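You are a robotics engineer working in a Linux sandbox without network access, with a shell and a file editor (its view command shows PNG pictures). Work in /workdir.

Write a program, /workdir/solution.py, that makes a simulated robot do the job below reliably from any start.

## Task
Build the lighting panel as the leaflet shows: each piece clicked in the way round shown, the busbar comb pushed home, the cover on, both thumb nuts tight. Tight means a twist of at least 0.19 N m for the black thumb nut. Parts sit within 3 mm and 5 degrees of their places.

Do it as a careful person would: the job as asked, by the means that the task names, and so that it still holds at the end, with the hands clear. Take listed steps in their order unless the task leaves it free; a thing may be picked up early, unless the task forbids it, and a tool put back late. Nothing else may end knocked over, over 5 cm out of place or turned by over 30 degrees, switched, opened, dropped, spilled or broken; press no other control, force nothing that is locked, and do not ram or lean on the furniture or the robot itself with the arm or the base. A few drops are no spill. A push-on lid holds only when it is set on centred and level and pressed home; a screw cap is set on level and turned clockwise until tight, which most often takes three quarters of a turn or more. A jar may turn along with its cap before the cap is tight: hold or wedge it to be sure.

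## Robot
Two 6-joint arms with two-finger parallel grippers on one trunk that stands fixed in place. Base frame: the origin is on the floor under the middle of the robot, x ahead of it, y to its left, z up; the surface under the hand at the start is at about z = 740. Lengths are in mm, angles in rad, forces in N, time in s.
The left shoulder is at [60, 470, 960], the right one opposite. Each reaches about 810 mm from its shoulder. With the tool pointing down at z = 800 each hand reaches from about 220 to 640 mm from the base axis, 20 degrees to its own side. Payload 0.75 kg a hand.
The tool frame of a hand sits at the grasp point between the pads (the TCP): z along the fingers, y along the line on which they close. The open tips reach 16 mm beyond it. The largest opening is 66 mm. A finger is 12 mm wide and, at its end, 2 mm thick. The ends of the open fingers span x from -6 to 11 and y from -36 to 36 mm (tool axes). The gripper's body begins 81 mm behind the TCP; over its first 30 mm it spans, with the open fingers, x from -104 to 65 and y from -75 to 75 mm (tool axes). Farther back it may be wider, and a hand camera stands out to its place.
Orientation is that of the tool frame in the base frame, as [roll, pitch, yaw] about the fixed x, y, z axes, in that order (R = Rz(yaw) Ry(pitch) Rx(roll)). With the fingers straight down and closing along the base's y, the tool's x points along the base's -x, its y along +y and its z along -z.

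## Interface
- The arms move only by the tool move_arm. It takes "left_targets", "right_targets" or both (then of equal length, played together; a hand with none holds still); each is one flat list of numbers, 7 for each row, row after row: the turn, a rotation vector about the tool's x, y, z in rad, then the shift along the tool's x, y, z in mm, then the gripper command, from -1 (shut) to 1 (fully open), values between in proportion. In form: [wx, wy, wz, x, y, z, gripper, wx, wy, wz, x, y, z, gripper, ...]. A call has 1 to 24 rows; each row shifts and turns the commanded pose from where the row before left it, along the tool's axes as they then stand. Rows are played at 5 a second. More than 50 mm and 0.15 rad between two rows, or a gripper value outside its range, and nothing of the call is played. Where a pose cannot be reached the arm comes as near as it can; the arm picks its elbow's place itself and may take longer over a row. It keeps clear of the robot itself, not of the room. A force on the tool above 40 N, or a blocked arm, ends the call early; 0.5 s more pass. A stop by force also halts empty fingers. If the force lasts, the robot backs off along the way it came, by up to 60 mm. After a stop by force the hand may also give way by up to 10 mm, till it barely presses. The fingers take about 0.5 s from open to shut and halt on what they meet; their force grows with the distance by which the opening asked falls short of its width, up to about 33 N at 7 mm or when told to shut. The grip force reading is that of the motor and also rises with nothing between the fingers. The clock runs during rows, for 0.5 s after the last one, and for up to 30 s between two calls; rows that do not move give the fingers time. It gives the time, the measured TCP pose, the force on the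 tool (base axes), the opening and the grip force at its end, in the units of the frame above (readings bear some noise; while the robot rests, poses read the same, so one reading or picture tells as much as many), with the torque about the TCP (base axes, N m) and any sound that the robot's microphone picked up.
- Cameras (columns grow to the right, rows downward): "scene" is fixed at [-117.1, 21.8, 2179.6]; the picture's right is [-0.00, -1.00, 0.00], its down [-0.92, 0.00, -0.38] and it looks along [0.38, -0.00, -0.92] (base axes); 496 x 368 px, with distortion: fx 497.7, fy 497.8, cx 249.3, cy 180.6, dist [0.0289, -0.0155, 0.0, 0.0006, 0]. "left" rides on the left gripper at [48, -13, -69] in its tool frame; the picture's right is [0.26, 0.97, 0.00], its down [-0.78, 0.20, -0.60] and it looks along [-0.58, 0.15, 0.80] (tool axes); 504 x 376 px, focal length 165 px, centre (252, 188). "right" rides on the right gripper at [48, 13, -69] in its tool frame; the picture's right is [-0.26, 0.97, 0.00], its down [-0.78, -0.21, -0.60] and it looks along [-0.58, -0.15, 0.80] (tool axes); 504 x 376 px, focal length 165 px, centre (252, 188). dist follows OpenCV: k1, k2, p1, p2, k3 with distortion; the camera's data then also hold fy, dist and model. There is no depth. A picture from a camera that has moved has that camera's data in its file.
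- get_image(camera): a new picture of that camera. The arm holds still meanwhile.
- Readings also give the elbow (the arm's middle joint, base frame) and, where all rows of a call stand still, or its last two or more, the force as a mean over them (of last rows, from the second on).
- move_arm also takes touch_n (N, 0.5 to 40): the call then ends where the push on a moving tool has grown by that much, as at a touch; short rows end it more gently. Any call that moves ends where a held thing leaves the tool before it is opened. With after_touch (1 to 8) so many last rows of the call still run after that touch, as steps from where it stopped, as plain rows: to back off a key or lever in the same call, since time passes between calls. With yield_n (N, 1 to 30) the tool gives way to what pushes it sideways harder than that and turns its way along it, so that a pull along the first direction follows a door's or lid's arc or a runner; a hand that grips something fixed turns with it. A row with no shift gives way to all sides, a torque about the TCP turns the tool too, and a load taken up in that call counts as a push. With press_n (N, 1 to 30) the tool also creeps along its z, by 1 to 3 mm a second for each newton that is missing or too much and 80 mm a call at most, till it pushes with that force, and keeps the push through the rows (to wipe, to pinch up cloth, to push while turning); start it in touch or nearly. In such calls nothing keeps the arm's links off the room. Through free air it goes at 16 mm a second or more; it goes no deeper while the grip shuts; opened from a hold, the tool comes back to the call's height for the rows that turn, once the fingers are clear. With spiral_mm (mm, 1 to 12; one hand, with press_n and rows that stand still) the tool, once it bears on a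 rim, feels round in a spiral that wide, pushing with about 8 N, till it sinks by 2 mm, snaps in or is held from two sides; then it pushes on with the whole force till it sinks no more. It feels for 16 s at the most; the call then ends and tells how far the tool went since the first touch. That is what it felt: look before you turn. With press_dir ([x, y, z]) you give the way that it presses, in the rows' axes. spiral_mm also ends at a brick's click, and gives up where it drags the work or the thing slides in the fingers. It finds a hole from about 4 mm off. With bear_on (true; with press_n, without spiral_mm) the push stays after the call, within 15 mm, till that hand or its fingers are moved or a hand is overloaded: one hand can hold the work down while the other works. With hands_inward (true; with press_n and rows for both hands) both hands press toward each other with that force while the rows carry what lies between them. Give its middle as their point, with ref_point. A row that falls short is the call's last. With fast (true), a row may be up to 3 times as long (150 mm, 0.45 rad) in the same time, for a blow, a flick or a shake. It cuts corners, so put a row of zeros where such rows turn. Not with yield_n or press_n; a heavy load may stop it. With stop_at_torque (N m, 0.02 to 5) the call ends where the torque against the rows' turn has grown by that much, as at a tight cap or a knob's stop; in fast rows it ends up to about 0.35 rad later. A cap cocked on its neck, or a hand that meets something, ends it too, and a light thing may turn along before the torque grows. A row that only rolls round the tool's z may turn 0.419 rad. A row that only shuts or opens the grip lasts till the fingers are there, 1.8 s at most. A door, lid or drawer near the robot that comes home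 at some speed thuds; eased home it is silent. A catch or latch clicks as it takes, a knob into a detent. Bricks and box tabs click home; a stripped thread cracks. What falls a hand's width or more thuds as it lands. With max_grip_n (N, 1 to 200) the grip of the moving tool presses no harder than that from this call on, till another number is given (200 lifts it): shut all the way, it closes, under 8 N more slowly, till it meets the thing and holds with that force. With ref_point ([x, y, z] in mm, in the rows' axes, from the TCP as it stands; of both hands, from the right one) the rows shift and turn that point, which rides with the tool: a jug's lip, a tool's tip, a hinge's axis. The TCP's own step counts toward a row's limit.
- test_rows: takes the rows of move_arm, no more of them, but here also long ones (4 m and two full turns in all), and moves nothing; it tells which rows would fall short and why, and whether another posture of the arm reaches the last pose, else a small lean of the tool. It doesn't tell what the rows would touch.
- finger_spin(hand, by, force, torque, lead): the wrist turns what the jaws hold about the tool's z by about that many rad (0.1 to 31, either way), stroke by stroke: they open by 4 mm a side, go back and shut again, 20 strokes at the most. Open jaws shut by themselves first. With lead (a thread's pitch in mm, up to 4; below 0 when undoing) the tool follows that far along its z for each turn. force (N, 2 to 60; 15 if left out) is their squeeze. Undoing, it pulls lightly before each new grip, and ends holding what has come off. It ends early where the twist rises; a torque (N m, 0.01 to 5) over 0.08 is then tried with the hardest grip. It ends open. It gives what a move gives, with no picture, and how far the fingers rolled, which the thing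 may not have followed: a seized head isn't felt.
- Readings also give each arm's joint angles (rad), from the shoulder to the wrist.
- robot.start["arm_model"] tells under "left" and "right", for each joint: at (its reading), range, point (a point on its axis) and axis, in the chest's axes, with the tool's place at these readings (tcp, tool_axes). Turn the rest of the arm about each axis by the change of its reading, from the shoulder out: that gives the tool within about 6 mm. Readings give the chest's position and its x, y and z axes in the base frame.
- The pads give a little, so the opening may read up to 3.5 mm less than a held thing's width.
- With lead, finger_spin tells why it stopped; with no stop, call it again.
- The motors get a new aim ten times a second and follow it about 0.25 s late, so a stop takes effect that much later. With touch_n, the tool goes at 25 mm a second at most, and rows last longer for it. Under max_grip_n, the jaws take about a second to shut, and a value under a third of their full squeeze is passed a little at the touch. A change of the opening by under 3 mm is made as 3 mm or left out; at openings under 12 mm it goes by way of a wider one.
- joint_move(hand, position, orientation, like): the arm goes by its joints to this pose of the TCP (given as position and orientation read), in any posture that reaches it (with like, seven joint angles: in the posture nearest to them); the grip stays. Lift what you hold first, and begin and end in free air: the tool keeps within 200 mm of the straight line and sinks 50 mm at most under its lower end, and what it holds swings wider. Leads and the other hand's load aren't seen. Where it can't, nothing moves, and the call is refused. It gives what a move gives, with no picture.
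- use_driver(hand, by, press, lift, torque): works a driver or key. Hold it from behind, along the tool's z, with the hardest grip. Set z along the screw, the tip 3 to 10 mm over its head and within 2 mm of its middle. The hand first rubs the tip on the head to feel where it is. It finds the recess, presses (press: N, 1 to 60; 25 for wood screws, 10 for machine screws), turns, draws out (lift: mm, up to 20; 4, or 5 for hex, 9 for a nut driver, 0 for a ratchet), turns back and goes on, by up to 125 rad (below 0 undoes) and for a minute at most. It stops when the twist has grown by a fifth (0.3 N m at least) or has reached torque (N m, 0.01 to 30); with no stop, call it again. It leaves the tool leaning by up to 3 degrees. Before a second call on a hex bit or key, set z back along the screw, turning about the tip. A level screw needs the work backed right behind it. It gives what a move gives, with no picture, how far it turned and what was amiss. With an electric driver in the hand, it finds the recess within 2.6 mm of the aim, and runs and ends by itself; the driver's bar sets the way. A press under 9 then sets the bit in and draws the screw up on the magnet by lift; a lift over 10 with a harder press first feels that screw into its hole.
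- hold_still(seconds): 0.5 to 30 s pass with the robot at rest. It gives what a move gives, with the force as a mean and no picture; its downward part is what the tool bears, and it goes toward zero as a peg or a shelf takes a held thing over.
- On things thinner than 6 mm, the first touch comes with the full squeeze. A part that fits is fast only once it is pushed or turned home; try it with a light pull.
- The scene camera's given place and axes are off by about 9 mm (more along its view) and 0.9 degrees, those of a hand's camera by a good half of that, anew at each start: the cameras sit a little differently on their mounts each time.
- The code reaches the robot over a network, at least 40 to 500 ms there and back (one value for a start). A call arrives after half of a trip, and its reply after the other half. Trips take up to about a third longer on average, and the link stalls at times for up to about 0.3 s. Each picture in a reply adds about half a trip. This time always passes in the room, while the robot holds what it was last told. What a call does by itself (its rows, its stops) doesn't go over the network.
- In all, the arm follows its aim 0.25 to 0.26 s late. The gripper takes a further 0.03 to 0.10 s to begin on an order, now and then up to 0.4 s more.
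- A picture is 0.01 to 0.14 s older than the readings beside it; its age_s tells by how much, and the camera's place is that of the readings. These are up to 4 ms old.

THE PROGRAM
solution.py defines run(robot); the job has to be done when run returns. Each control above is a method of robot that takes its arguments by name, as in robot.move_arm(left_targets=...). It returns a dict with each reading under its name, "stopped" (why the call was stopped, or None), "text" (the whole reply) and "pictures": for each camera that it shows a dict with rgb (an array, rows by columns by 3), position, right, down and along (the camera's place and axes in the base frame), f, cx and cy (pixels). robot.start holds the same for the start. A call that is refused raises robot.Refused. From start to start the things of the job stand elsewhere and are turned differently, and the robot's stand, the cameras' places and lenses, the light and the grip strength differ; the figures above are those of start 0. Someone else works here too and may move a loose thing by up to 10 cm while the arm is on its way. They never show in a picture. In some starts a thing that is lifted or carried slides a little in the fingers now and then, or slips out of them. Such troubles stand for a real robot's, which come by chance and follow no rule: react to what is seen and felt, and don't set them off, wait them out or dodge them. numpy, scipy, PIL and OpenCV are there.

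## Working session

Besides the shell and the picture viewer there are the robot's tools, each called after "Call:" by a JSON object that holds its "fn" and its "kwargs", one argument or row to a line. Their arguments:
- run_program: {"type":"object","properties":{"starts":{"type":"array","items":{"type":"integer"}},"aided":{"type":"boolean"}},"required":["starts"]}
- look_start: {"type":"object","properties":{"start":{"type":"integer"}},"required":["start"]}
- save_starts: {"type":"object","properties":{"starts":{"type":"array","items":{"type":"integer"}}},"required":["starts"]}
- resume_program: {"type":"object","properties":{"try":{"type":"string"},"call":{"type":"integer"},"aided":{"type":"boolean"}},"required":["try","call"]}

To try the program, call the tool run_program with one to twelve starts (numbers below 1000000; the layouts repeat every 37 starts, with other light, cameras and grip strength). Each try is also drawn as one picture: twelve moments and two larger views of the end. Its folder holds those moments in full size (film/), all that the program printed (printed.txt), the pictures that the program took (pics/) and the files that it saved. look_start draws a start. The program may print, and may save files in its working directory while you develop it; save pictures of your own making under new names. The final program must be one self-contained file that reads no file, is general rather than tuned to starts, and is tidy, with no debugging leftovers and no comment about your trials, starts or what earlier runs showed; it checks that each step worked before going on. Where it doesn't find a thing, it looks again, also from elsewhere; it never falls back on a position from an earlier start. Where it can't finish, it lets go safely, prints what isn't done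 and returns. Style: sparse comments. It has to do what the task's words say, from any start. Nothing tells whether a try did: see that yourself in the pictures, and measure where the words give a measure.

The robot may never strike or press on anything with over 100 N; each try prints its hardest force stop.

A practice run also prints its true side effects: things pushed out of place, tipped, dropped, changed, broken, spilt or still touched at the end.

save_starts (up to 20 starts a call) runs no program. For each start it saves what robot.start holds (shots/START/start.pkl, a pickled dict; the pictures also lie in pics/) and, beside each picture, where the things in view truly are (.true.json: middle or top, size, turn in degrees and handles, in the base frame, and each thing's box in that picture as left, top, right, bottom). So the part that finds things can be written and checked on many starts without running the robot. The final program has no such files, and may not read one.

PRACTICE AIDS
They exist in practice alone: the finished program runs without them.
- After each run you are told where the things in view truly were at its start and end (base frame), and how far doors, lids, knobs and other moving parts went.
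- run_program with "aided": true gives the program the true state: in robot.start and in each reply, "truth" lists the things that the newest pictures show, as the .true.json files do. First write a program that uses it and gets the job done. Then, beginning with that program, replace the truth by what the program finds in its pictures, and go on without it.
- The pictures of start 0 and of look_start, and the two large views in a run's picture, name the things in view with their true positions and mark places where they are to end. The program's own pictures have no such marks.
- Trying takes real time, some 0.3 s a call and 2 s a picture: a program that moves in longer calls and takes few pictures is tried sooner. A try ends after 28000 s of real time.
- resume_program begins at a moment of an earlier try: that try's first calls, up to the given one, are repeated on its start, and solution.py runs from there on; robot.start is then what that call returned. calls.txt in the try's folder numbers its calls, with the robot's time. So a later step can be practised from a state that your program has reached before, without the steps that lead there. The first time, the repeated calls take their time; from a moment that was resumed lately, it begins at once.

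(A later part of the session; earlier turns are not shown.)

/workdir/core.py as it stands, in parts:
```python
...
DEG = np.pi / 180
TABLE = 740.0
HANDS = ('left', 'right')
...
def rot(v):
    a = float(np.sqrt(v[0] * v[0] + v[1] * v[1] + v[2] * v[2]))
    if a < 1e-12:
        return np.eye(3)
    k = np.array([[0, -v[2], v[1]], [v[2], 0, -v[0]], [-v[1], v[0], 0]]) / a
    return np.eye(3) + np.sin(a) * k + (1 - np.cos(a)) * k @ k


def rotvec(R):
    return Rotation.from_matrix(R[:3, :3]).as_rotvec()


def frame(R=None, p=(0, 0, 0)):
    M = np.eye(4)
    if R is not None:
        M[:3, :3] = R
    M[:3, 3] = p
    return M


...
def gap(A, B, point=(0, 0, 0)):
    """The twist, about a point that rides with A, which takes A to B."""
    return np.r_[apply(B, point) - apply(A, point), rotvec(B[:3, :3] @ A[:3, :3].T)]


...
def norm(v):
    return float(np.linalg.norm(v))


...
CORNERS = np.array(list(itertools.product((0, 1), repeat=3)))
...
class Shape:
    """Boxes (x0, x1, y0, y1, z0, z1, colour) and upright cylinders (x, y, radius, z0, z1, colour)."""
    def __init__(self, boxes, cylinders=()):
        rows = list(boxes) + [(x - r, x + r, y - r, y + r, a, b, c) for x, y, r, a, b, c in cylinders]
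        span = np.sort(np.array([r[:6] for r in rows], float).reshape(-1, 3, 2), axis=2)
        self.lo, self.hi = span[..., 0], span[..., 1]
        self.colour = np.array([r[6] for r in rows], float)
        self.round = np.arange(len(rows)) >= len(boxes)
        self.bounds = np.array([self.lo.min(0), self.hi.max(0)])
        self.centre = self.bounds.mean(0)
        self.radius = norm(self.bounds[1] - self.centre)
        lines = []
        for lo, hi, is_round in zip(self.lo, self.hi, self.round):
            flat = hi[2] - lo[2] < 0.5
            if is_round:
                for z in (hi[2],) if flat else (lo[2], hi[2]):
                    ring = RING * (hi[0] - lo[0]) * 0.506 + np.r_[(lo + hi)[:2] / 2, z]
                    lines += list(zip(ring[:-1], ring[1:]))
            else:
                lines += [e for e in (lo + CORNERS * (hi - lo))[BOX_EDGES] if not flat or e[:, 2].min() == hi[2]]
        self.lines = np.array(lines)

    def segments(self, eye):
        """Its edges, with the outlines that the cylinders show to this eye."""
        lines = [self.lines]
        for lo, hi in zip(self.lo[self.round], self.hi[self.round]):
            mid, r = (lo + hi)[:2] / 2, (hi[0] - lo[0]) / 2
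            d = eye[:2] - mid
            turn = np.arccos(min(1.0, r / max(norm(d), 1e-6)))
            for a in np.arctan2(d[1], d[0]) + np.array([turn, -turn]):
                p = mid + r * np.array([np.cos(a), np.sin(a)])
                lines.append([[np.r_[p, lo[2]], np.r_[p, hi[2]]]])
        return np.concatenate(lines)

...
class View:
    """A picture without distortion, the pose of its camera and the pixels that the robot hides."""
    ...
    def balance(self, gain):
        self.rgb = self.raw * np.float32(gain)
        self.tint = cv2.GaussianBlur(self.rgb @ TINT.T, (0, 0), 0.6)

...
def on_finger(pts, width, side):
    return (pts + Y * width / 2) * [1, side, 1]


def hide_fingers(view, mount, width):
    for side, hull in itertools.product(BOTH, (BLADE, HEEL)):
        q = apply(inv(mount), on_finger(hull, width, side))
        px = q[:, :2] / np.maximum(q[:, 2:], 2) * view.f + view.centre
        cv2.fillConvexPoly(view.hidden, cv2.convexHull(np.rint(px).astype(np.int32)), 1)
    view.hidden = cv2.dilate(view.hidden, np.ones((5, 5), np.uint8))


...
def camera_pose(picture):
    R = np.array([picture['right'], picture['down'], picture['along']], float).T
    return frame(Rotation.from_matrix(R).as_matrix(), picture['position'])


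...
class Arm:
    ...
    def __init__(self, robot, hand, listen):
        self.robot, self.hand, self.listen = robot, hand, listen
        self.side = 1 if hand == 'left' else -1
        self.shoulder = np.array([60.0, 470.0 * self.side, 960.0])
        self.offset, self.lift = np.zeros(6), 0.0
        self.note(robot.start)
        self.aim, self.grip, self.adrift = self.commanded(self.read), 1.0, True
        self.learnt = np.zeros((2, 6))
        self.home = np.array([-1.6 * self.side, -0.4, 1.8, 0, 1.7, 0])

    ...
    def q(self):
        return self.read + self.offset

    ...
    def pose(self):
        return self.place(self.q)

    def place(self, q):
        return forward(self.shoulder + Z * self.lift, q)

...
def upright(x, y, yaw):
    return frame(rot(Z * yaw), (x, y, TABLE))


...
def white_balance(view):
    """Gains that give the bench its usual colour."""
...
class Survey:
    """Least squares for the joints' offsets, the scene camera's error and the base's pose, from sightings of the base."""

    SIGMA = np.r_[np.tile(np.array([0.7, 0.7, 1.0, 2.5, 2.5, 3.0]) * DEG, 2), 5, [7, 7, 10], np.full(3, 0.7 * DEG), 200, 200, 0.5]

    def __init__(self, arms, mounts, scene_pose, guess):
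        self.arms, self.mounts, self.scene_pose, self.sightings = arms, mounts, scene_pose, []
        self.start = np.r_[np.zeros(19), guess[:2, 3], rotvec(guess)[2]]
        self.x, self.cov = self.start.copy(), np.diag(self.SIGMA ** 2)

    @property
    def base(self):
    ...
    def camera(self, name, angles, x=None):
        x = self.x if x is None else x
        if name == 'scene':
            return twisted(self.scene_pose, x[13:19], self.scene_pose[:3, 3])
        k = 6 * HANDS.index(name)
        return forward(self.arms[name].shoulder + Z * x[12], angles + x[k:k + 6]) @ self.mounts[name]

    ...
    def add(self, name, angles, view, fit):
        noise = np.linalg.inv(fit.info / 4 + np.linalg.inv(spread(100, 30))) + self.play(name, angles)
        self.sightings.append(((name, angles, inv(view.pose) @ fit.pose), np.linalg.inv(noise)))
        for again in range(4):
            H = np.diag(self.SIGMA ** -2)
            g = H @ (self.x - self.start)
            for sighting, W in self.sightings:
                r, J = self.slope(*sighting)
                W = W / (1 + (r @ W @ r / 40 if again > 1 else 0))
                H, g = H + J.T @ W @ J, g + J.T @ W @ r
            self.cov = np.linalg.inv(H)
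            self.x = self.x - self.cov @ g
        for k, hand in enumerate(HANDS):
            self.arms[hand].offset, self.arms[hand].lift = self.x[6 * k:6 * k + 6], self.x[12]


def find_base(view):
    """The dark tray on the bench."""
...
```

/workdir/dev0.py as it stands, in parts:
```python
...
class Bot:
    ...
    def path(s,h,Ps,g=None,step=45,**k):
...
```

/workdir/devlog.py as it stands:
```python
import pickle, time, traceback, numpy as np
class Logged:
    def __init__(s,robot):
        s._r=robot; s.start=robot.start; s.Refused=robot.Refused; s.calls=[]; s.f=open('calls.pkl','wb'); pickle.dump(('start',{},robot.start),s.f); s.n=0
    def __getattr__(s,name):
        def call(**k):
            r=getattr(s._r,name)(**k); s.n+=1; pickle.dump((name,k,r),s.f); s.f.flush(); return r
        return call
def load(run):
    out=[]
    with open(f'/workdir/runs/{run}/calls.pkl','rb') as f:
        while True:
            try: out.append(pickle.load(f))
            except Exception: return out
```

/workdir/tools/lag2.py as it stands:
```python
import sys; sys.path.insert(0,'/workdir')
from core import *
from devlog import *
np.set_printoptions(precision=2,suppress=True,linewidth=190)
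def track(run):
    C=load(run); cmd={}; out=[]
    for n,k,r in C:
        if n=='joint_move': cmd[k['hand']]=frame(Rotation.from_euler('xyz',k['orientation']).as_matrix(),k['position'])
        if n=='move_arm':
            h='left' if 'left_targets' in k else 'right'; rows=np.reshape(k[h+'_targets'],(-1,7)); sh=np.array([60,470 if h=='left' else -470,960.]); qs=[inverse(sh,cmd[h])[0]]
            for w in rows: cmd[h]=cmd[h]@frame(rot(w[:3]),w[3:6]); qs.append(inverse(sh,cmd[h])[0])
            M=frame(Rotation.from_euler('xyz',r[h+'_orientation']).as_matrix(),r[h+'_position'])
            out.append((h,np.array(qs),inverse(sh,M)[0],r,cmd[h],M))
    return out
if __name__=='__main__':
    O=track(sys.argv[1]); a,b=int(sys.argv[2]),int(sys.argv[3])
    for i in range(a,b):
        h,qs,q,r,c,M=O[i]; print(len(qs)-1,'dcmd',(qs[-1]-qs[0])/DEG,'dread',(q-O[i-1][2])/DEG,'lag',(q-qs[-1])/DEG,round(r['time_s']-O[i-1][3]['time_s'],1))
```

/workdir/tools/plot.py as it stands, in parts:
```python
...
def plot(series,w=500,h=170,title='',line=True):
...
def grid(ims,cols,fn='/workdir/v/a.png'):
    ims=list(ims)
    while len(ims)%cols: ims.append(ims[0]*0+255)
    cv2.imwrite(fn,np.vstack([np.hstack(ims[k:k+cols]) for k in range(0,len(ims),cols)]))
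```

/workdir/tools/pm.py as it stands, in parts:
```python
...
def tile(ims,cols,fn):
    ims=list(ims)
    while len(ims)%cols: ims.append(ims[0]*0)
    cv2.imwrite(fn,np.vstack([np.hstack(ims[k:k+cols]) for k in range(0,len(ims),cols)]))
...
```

View /workdir/v/a.png

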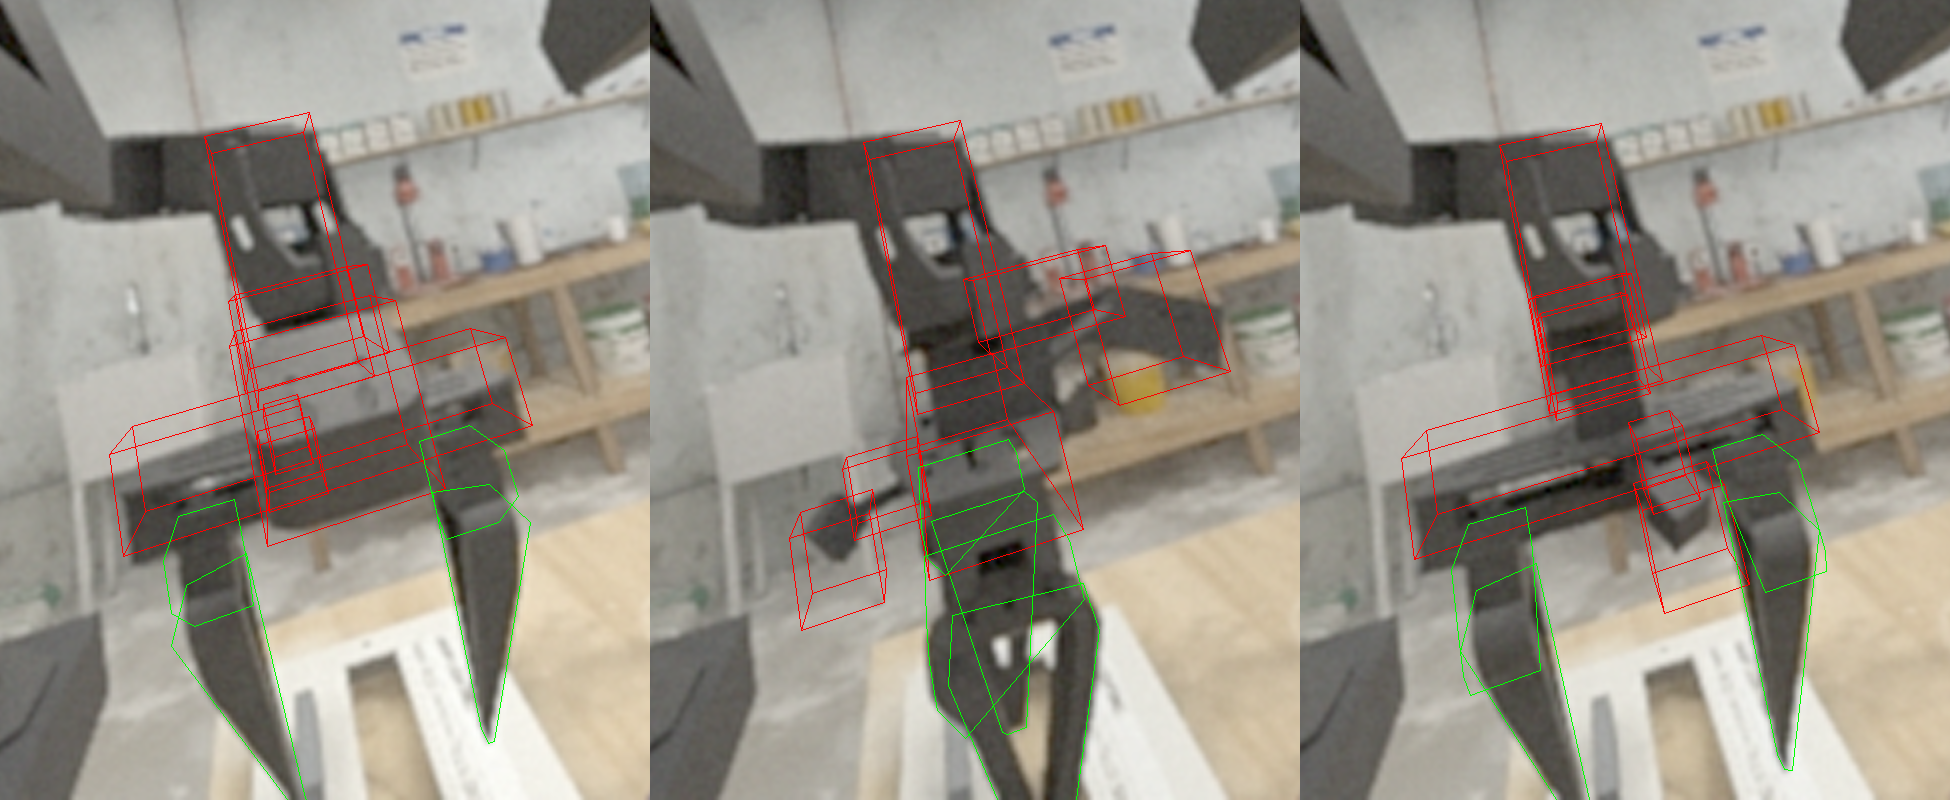

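```bash
cd /workdir
cat > src/30_parts.py <<'EOF'
# ---------------------------------------------------------------- the kit
# Frame of each part as it is fitted: x along the rail, y away from the robot, z up from its foot.

WHITE, SLATE, STEEL, BLACK, GREY = (212, 210, 202), (95, 97, 102), (205, 203, 200), (40, 40, 41), (120, 122, 126)
RED, YELLOW, GREEN, BLUE = (200, 40, 35), (235, 180, 30), (45, 150, 65), (50, 90, 190)
BRASS, CREAM, COPPER = (205, 150, 40), (205, 190, 145), (200, 100, 45)
BOTH = (-1, 1)
HALF_TURN = frame(rot(Z * np.pi))


def walls(x0, x1, y0, y1, t, z0, z1, colour):
    return [(x0, x1, y0, y0 + t, z0, z1, colour), (x0, x1, y1 - t, y1, z0, z1, colour),
            (x0, x0 + t, y0 + t, y1 - t, z0, z1, colour), (x1 - t, x1, y0 + t, y1 - t, z0, z1, colour)]


def base_shape():
    shelf = (110, 112, 116)
    boxes = [(-141, 141, -96, 96, 0, 3, SLATE), *walls(-143, 143, -98, 98, 3, 0, 22, SLATE),
             *walls(-107.4, -8.6, 57.3, 82.7, 4.3, 3, 7.7, BLUE), *walls(8.6, 107.4, 57.3, 82.7, 4.3, 3, 7.7, GREEN),
             (-108.2, 108.2, 42.5, 56, 3, 3.2, WHITE), (-60.2, 60.2, -81.2, -42.9, 3, 14, shelf),
             (-108.2, 120.3, -12.5, 12.5, 3, 4, STEEL), (-116.7, -108.2, -25.6, 25.6, 3, 39, SLATE)]
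    for s in BOTH:
        boxes += [(s * 54.3, s * 60.2, -69.3, -43, 14, 19, shelf), (-108.2, 120.3, s * 12.5, s * 17.5, 9.5, 10.5, STEEL),
                  (-108.2, 120.3, s * 12.5, s * 13.5, 3, 9.5, STEEL)]
    rounds = [c for s in BOTH for c in ((s * 128.6, 0, 7.2, 3, 51, SLATE), (s * 128.6, 0, 2.4, 51, 68.5, STEEL))]
    return Shape(boxes, rounds + [(s * 123.8, t * 78.9, 2.5, 4, 4.4, (170, 170, 170)) for s in BOTH for t in BOTH])


def saddle(w, y, z, colour):
    """A body with a slot for the rail."""
    return [(-w, w, -y, y, 5.4, z, colour)] + [(-w, w, s * 17.9, s * y, 0, 5.4, colour) for s in BOTH]


def module(w, lever=None, colour=None, boxes=(), rounds=(), y=41):
    boxes = saddle(w, y, 44, WHITE) + [(-w, w, -22.5, 22.5, 44, 68, WHITE), *boxes]
    if lever:
        boxes += [(*lever, -17.6, -7.6, 68, 76.6, colour), (0.5 - w, w - 0.5, 13.6, 21, 68, 68.2, colour)]
    if y > 40:
        rounds = [(x, s * 32, 3.8, 44, 44.2, (70, 70, 70)) for x in ((-9, 9) if w > 10 else (0,)) for s in BOTH] + list(rounds)
    return Shape(boxes, rounds)


def cover_shape():
    boxes = walls(-143, 143, -98, 98, 3, 0, 29, WHITE) + [(-49, 49, -63, -49, 32, 52.3, GREY)]
    for s in BOTH:
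        boxes += [(-143, 143, s * 23.3, s * 98, 29, 32, WHITE), (s * 108.6, s * 143, -23.3, 23.3, 29, 32, WHITE)]
    return Shape(boxes, [(s * 128.6, 0, 3.6, 32, 32.1, (50, 40, 30)) for s in BOTH])


BASE = base_shape()
FLAT, ON_SIDE, ON_END = [np.eye(3)], [rot(Y * s * np.pi / 2) for s in BOTH], [rot(X * s * np.pi / 2) for s in BOTH]


class Kind:
    """A sort of part. Each of its faces is (middle, closing axis, half sizes of the face pair's box, penalty)."""

    def __init__(self, name, shape, faces, rests, turns=1):
        self.name, self.shape, self.faces, self.rests = name, shape, faces, rests
        self.turns = [frame(rot(Z * 2 * np.pi * k / turns)) for k in range(turns)]

    def resting(self, R, xy):
        low = ((self.shape.lo[:, None] + CORNERS * (self.shape.hi - self.shape.lo)[:, None]) @ R[2]).min()
        return frame(R, np.r_[xy[:2] - (R @ self.shape.centre)[:2], TABLE - low])


def rail_kind(name, w, y=41, turns=1, **looks):
    faces = [((0, 0, 56), 1, (w, 22.5, 12), 0.0), ((0, 0, 30), 0, (w, y, 28), 0.5)]
    faces += [((0, s * (y + 22.5) / 2, 22), 2, (w, (y - 22.5) / 2, 22), 1.5) for s in BOTH]
    return Kind(name, module(w, y=y, **looks), faces, FLAT + ON_SIDE, turns)


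def breaker(name, colour):
    return rail_kind(name, 8.9, lever=(-6.4, 6.4), colour=colour, boxes=[(-6.9, 6.9, -16, 0.5, 68, 68.2, BLACK)])


def bar(name, colour):
    shape = Shape([(-45, 45, -8, 8, 0, 18, colour), (-42, 42, -4.3, 4.3, 18, 25.8, BRASS)])
    faces = [((x, 0, 9), 1, (20, 8, 9), abs(x) / 40) for x in (-22, 0, 22)]
    faces += [((x, 0, 13), 2, (15, 8, 13), 0.2) for x in (-24, 24)]
    return Kind(name, shape, faces, FLAT + ON_END[:1], 2)


MAIN = rail_kind('red main switch', 17.9, lever=(-15.6, 15.6), colour=RED)
TRIP = rail_kind('black earth leakage trip', 17.9, lever=(-15.5, 1.6), colour=BLACK, rounds=[(10, -11.4, 3.5, 68, 71, YELLOW)])
TIMER = rail_kind('grey time switch', 17.9, rounds=[(0, -8.6, 13.3, 68, 71.7, GREY), (0, -8.6, 10, 71.7, 72.6, WHITE)])
BLANK = rail_kind('white blanking piece', 8.9, y=32, turns=2)
GREEN_BREAKER, YELLOW_BREAKER = breaker('green breaker', GREEN), breaker('yellow breaker', YELLOW)
BLUE_BREAKER = breaker('blue breaker', BLUE)
NEUTRAL, EARTH = bar('blue neutral bar', BLUE), bar('green earth bar', GREEN)
STOP = Kind('black end stop', Shape(saddle(5, 26, 36, BLACK)),
            [((0, 0, 26), 1, (5, 26, 10), 0.0), ((0, 0, 22), 0, (5, 26, 14), 0.5), ((0, 0, 20.7), 2, (5, 12, 15.3), 1.0)],
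            FLAT + ON_SIDE[:1], 2)
COMB = Kind('busbar comb', Shape([(-53.5, 53.5, -13, 0.6, 0, 16.5, CREAM)]
                                 + [(x - 2.4, x + 2.4, 0.6, 12.2, 8, 10.8, COPPER) for x in range(-45, 46, 18)]),
            [((0, -6.2, 9.5), 1, (6, 6.8, 7), 0.0)], FLAT)
COVER = Kind('white panel cover', cover_shape(), [((0, -56, 42), 1, (20, 7, 10), 0.0)], FLAT)
NUT = Kind('black thumb nut', Shape([], [(0, 0, 12.8, 3, 17, BLACK), (0, 0, 8, 0, 3, BLACK)]),
           [((0, 0, 9), 1, (12, 13, 8), 0.0)], FLAT, 24)

RAIL = [(MAIN, -90), (TRIP, -54), (GREEN_BREAKER, -27), (GREEN_BREAKER, -9), (YELLOW_BREAKER, 9), (BLUE_BREAKER, 27),
        (BLUE_BREAKER, 45), (TIMER, 72), (BLANK, 99), (STOP, 113)]
STEPS = [(NEUTRAL, (-58, 70, 3)), (EARTH, (58, 70, 3)), *[(kind, (x, 0, 5.1)) for kind, x in RAIL],
         (COMB, (0, -41.6, 14)), (COVER, (0, 0, 22)), (NUT, (-128.6, 0, 54)), (NUT, (128.6, 0, 54))]


EOF
python - <<'EOF'
p='/workdir/src/45_hand.py'; s=open(p).read()
s=s.replace('''def hide_fingers(''','''def finger_points():
    z = np.array([15.4, 12, 8, 4, 0, -5, -10, -16, -23, -30, -38, -46, -55, -65, -75])
    x0, x1, y0, y1 = (np.interp(-z, [-15.4, 20, 45, 60, 81], v) for v in
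                      ([-1.5, -14.5, -23, -26, -22], [8.6, 16, 23, 25, 22], [0, 3.5, 6, 7, 7], [2.6, 17.4, 28, 31, 30]))
    return np.concatenate([np.c_[x0 + a * (x1 - x0), y0 + b * (y1 - y0), z] for a in (0, 0.5, 1) for b in (0, 1)])


def skin(shape, pitch):
    """Points over a shape's surface."""
    pts = []
    for lo, hi, is_round in zip(shape.lo, shape.hi, shape.round):
        u = np.array(list(itertools.product(*[np.linspace(0, 1, 2 + int(d / pitch) + is_round) for d in hi - lo])))
        u = u[((u == 0) | (u == 1)).any(1)] - 0.5
        if is_round:
            u[:, :2] /= np.maximum(2 * np.linalg.norm(u[:, :2], axis=1), 1)[:, None]
        if hi[2] - lo[2] > 0.5:
            pts.append(lo + (u + 0.5) * (hi - lo))
    return np.concatenate(pts)


FINGER = finger_points()
PALM = Shape([(-25, 20, -75, 75, -100, -81, BLACK), (-104, -58, -23, 23, -136, -97, BLACK), (-60, -15, -23, 23, -145, -100, BLACK),
              (18, 66, -26, 26, -98, -72, BLACK), (-32, 32, -32, 32, -220, -115, BLACK)])
PALM_POINTS = skin(PALM, 16)
TIP = np.array([3.0, 0, 15.4])
BERTH = np.r_[np.tile(np.interp(-FINGER[:, 2], [-15.4, 10, 60], [0, 1.5, 4]), 2), np.full(len(PALM_POINTS), 7.0)]


def hand_points(width):
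    return np.vstack([on_finger(FINGER, width, -1), on_finger(FINGER, width, 1), PALM_POINTS])


def hide_fingers(''')
open(p,'w').write(s)
p='/workdir/src/20_shape.py'; s=open(p).read()
s=s.replace('''        rows = list(boxes) + [(x''','''        self.boxes, self.cylinders = list(boxes), list(cylinders)
        rows = self.boxes + [(x''')
s=s.replace('''    def segments(self, eye):''','''    def plus(self, other, at):
        """This shape with another one added at a place."""
        x, y, z = at
        return Shape(self.boxes + [(*np.add(b[:6], (x, x, y, y, z, z)), b[6]) for b in other.boxes],
                     self.cylinders + [(*np.add(c[:5], (x, y, 0, z, z)), c[5]) for c in other.cylinders])

    def segments(self, eye):''')
open(p,'w').write(s)
p='/workdir/src/50_arm.py'; s=open(p).read()
s=s.replace("self.offset, self.lift = np.zeros(6), 0.0","self.offset, self.root = np.zeros(6), self.shoulder").replace("self.shoulder + Z * self.lift","self.root")
open(p,'w').write(s)
p='/workdir/src/60_sight.py'; s=open(p).read()
s=s.replace("SIGMA = np.r_[np.tile(np.array([0.7, 0.7, 1.0, 2.5, 2.5, 3.0]) * DEG, 2), 5, [7, 7, 10], np.full(3, 0.7 * DEG), 200, 200, 0.5]",
"SIGMA = np.r_[np.tile(np.r_[np.array([0.8, 0.4, 0.5, 2.5, 2.5, 3]) * DEG, 4, 4, 2], 2), 8, 8, 12, [0.7 * DEG] * 3, 200, 200, 0.5]")
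s=s.replace("np.zeros(19)","np.zeros(24)").replace("x[19:]","x[24:]").replace("x[13:19]","x[18:24]").replace("k = 6 * HANDS","k = 9 * HANDS").replace("shoulder + Z * x[12], angles","shoulder + x[k + 6:k + 9], angles")
s=s.replace("self.arms[hand].offset, self.arms[hand].lift = self.x[6 * k:6 * k + 6], self.x[12]","arm = self.arms[hand]\n            arm.offset, arm.root = self.x[9 * k:9 * k + 6], arm.shoulder + self.x[9 * k + 6:9 * k + 9]")
open(p,'w').write(s)
EOF
./build.sh; cat > tools/bases.py <<'EOF'
import sys; sys.path.insert(0,'/workdir')
from core import *
import pickle,json,glob
np.set_printoptions(precision=1,suppress=True,linewidth=190)
print(len(hand_points(66)))
for s in range(37):
    d=pickle.load(open(f'shots/{s}/start.pkl','rb')); p=d['pictures']['scene']; v=View(p,camera_pose(p)); g=white_balance(v); v.balance(g); f=find_base(v)
    lf=[t for fn in glob.glob(f'shots/{s}/pics/*.true.json') for t in json.load(open(fn))['things'] if 'leaf' in t['name']]
    print(s,f.pose[:2,3].round(),round(rotvec(f.pose)[2]/DEG),round(f.share,2),[(t['centre'],t['yaw'],t['size']) for t in lf[:1]],end=' | ' if s%3!=2 else '\n')
EOF
python tools/bases.py; python - <<'EOF'
import sys; sys.path.insert(0,'/workdir')
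from devlog import *
for n,k,r in load('010_start0'):
    t=r.get('truth'); t=t['things'] if isinstance(t,dict) else t
    l=[x for x in t or [] if 'leaf' in x['name']]
    if l: print(l); break
EOF
```

```text
664
0 [466.  66.] -90 0.39 [] | 1 [426. 118.] -90 0.4 [] | 2 [402. 125.] -89 0.37 []
3 [422. 131.] -90 0.4 [] | 4 [432.  60.] -90 0.2 [] | 5 [486.  78.] -90 0.48 []
6 [448. 141.] -89 0.36 [] | 7 [403.  38.] -90 0.33 [] | 8 [488.  80.] -89 0.4 []
9 [405.   9.] -89 0.38 [] | 10 [461.  94.] -91 0.41 [] | 11 [418. 222.] -90 0.49 []
12 [429. 180.] -89 0.43 [] | 13 [470.  62.] -89 0.18 [] | 14 [374. -34.] -90 0.33 []
15 [420. 122.] -90 0.28 [] | 16 [427. -81.] -90 0.45 [] | 17 [385. 125.] -90 0.23 []
18 [455.  63.] -90 0.46 [] | 19 [420.  82.] -91 0.28 [] | 20 [447.  39.] -90 0.32 []
21 [424. 122.] -90 0.3 [] | 22 [ 418. -207.] -91 0.35 [] | 23 [443. 220.] -89 0.33 []
24 [407. 140.] -90 0.46 [] | 25 [422. 112.] -90 0.46 [] | 26 [408. 103.] -89 0.29 []
27 [411. 127.] -91 0.35 [] | 28 [412. 145.] -90 0.32 [] | 29 [484. 164.] -89 0.41 []
30 [401.  92.] -89 0.44 [] | 31 [413. 174.] -90 0.35 [] | 32 [385.  90.] -90 0.36 []
33 [423. 115.] -89 0.28 [] | 34 [396.  97.] -90 0.3 [] | 35 [435.  96.] -90 0.36 []
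36 [378. -13.] -90 0.33 [] | 
```

```bash
cd /workdir; cat > tools/lag3.py <<'EOF'
from lag2 import *
from plot import *
import sys
def feat(q):
    R=rot(Z*q[0]); R=R@rot(Y*q[1]); ay=R[:,1]; e=R@[59.55,0,300]/300; R=R@rot(Y*q[2]); f=R[:,2]; R=R@rot(Z*q[3]); a4=R[:,1]; R=R@rot(Y*q[4])@rot(Z*q[5]); t=lambda v,a:np.cross(v,-Z)@a
    return [[],[t(e,ay),t(f,ay),t(R[:,2],ay)],[t(R[:,2],ay)],[t(R[:,2],f),t(R[:,0],f)],[t(R[:,2],a4),t(R[:,0],a4)],[t(R[:,0],R[:,2])]]
ims=[]
for run in sys.argv[1:]:
  O=track(run)
  for hand in HANDS:
    I=[i for i in range(1,len(O)) if O[i][0]==hand and len(O[i][1])>5]
    lag=np.array([O[i][2]-O[i][1][-1] for i in I])/DEG; s=np.array([np.sign(O[i][1][-1]-O[i][1][-4]) for i in I]); F=[feat(O[i][2]) for i in I]; print(run,hand,len(I))
    for j in range(6):
        A=np.c_[np.array([f[j] for f in F]).reshape(len(I),-1),np.ones(len(I)),s[:,j]]; x=np.linalg.lstsq(A,lag[:,j],rcond=None)[0]; print('  ',j,x,(A@x-lag[:,j]).std().round(2),end='')
    print()
    E=np.array([gap(o[4],o[5]) for o in O if o[0]==hand]); ims+=[plot(list(E[:,:3].T)),plot(list(E[:,3:].T/DEG)),plot([lag[:,1],lag[:,2]])]
grid(ims,3)
EOF
python tools/lag3.py 010_start0 010_start29
```

```text
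010_start0 left 47
   0 [-0.08 -0.21] 0.21   1 [ 0.74  1.32  0.14 -0.46 -0.72] 0.2   2 [ 0.17  0.23 -0.44] 0.38   3 [ 0.8  -0.01 -0.01 -0.17] 0.2   4 [ 0.57 -0.01  0.12 -0.03] 0.21   5 [ 0.07  0.02 -0.32] 0.32
010_start0 right 49
   0 [-0.08 -0.21] 0.13   1 [ 1.14  1.3   0.21 -0.79 -0.76] 0.32   2 [ 0.59  0.37 -0.25] 0.49   3 [ 0.41 -0.02 -0.05 -0.11] 0.24   4 [ 0.15 -0.04 -0.07  0.02] 0.27   5 [-0.12  0.07 -0.23] 0.3
010_start29 left 38
   0 [-0.08 -0.26] 0.12   1 [ 0.49 -1.21 -0.27  1.82 -0.67] 0.35   2 [ 0.02  0.76 -0.56] 0.51   3 [ 0.49 -0.01  0.18 -0.05] 0.23   4 [ 0.17  0.02 -0.14 -0.21] 0.28   5 [ 0.02 -0.3  -0.36] 0.3
010_start29 right 40
   0 [ 0.   -0.17] 0.12   1 [ 0.7  -1.58  0.45  1.89 -0.8 ] 0.33   2 [ 0.44  0.79 -0.25] 0.58   3 [ 0.45 -0.07 -0.01 -0.05] 0.21   4 [ 0.23  0.14 -0.1  -0.04] 0.27   5 [ 0.09  0.1  -0.21] 0.28
```

```bash
cd /workdir && ls -la . src tools && cat build.sh && wc -l src/*
```

```text
.:
total 120
drwxr-xr-x 10 agent agent  4096 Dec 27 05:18 .
drwxr-xr-x 22 root  root   4096 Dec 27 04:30 ..
drwxr-xr-x  2 agent agent  4096 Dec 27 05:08 __pycache__
-rw-r--r--  1 agent agent  1418 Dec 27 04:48 base0.pkl
-rwxr-xr-x  1 agent agent    48 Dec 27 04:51 build.sh
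-rw-r--r--  1 agent agent 43350 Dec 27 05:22 core.py
-rw-r--r--  1 agent agent  3291 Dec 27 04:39 dev0.py
-rw-r--r--  1 agent agent   600 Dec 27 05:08 devlog.py
-rw-r--r--  1 agent agent  3833 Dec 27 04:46 fing.pkl
-rw-r--r--  1 agent agent  3095 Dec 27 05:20 params.pkl
-rw-r--r--  1 agent agent  3132 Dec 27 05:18 params0.pkl
drwxr-xr-x  2 agent agent  4096 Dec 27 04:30 pics
drwxr-xr-x 16 agent agent  4096 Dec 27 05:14 runs
drwxr-xr-x 39 agent agent  4096 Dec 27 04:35 shots
-rw-r--r--  1 agent agent  1659 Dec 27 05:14 solution.py
drwxr-xr-x  2 agent agent  4096 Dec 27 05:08 src
drwxr-xr-x  3 agent agent  4096 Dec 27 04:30 start0
drwxr-xr-x  2 agent agent  4096 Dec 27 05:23 tools
drwxr-xr-x  2 agent agent  4096 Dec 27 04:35 v

src:
total 68
drwxr-xr-x  2 agent agent  4096 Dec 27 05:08 .
drwxr-xr-x 10 agent agent  4096 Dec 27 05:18 ..
-rw-r--r--  1 agent agent  1930 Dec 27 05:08 10_geom.py
-rw-r--r--  1 agent agent  5392 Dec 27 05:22 20_shape.py
-rw-r--r--  1 agent agent  5786 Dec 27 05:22 30_parts.py
-rw-r--r--  1 agent agent 10687 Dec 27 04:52 40_view.py
-rw-r--r--  1 agent agent  5692 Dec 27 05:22 45_hand.py
-rw-r--r--  1 agent agent  8959 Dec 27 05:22 50_arm.py
-rw-r--r--  1 agent agent  4904 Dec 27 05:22 60_sight.py

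tools:
total 96
drwxr-xr-x  2 agent agent 4096 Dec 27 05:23 .
drwxr-xr-x 10 agent agent 4096 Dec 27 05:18 ..
-rw-r--r--  1 agent agent 4035 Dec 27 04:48 base0.py
-rw-r--r--  1 agent agent  634 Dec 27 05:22 bases.py
-rw-r--r--  1 agent agent 1193 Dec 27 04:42 crop.py
-rw-r--r--  1 agent agent  649 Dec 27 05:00 ctl.py
-rw-r--r--  1 agent agent 2246 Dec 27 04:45 fing0.py
-rw-r--r--  1 agent agent 4786 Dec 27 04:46 fing1.py
-rw-r--r--  1 agent agent 1197 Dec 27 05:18 fit2.py
-rw-r--r--  1 agent agent 2234 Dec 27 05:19 fit3.py
-rw-r--r--  1 agent agent 1442 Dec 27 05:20 fit4.py
-rw-r--r--  1 agent agent  684 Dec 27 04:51 fitbase.py
-rw-r--r--  1 agent agent 2249 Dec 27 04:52 fitparts.py
-rw-r--r--  1 agent agent 1546 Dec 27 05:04 lag.py
-rw-r--r--  1 agent agent 1087 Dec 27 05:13 lag2.py
-rw-r--r--  1 agent agent 1061 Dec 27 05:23 lag3.py
-rw-r--r--  1 agent agent  641 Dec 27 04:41 mont.py
-rw-r--r--  1 agent agent 1400 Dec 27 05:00 plot.py
-rw-r--r--  1 agent agent 8116 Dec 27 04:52 pm.py
-rw-r--r--  1 agent agent 1976 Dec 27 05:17 resid.py
-rw-r--r--  1 agent agent  523 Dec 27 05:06 t1.py
-rw-r--r--  1 agent agent  281 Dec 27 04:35 up.py
#!/bin/bash
cd /workdir; cat src/*.py > core.py
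   79 src/10_geom.py
  106 src/20_shape.py
  105 src/30_parts.py
  198 src/40_view.py
  109 src/45_hand.py
  190 src/50_arm.py
  105 src/60_sight.py
  892 total
```

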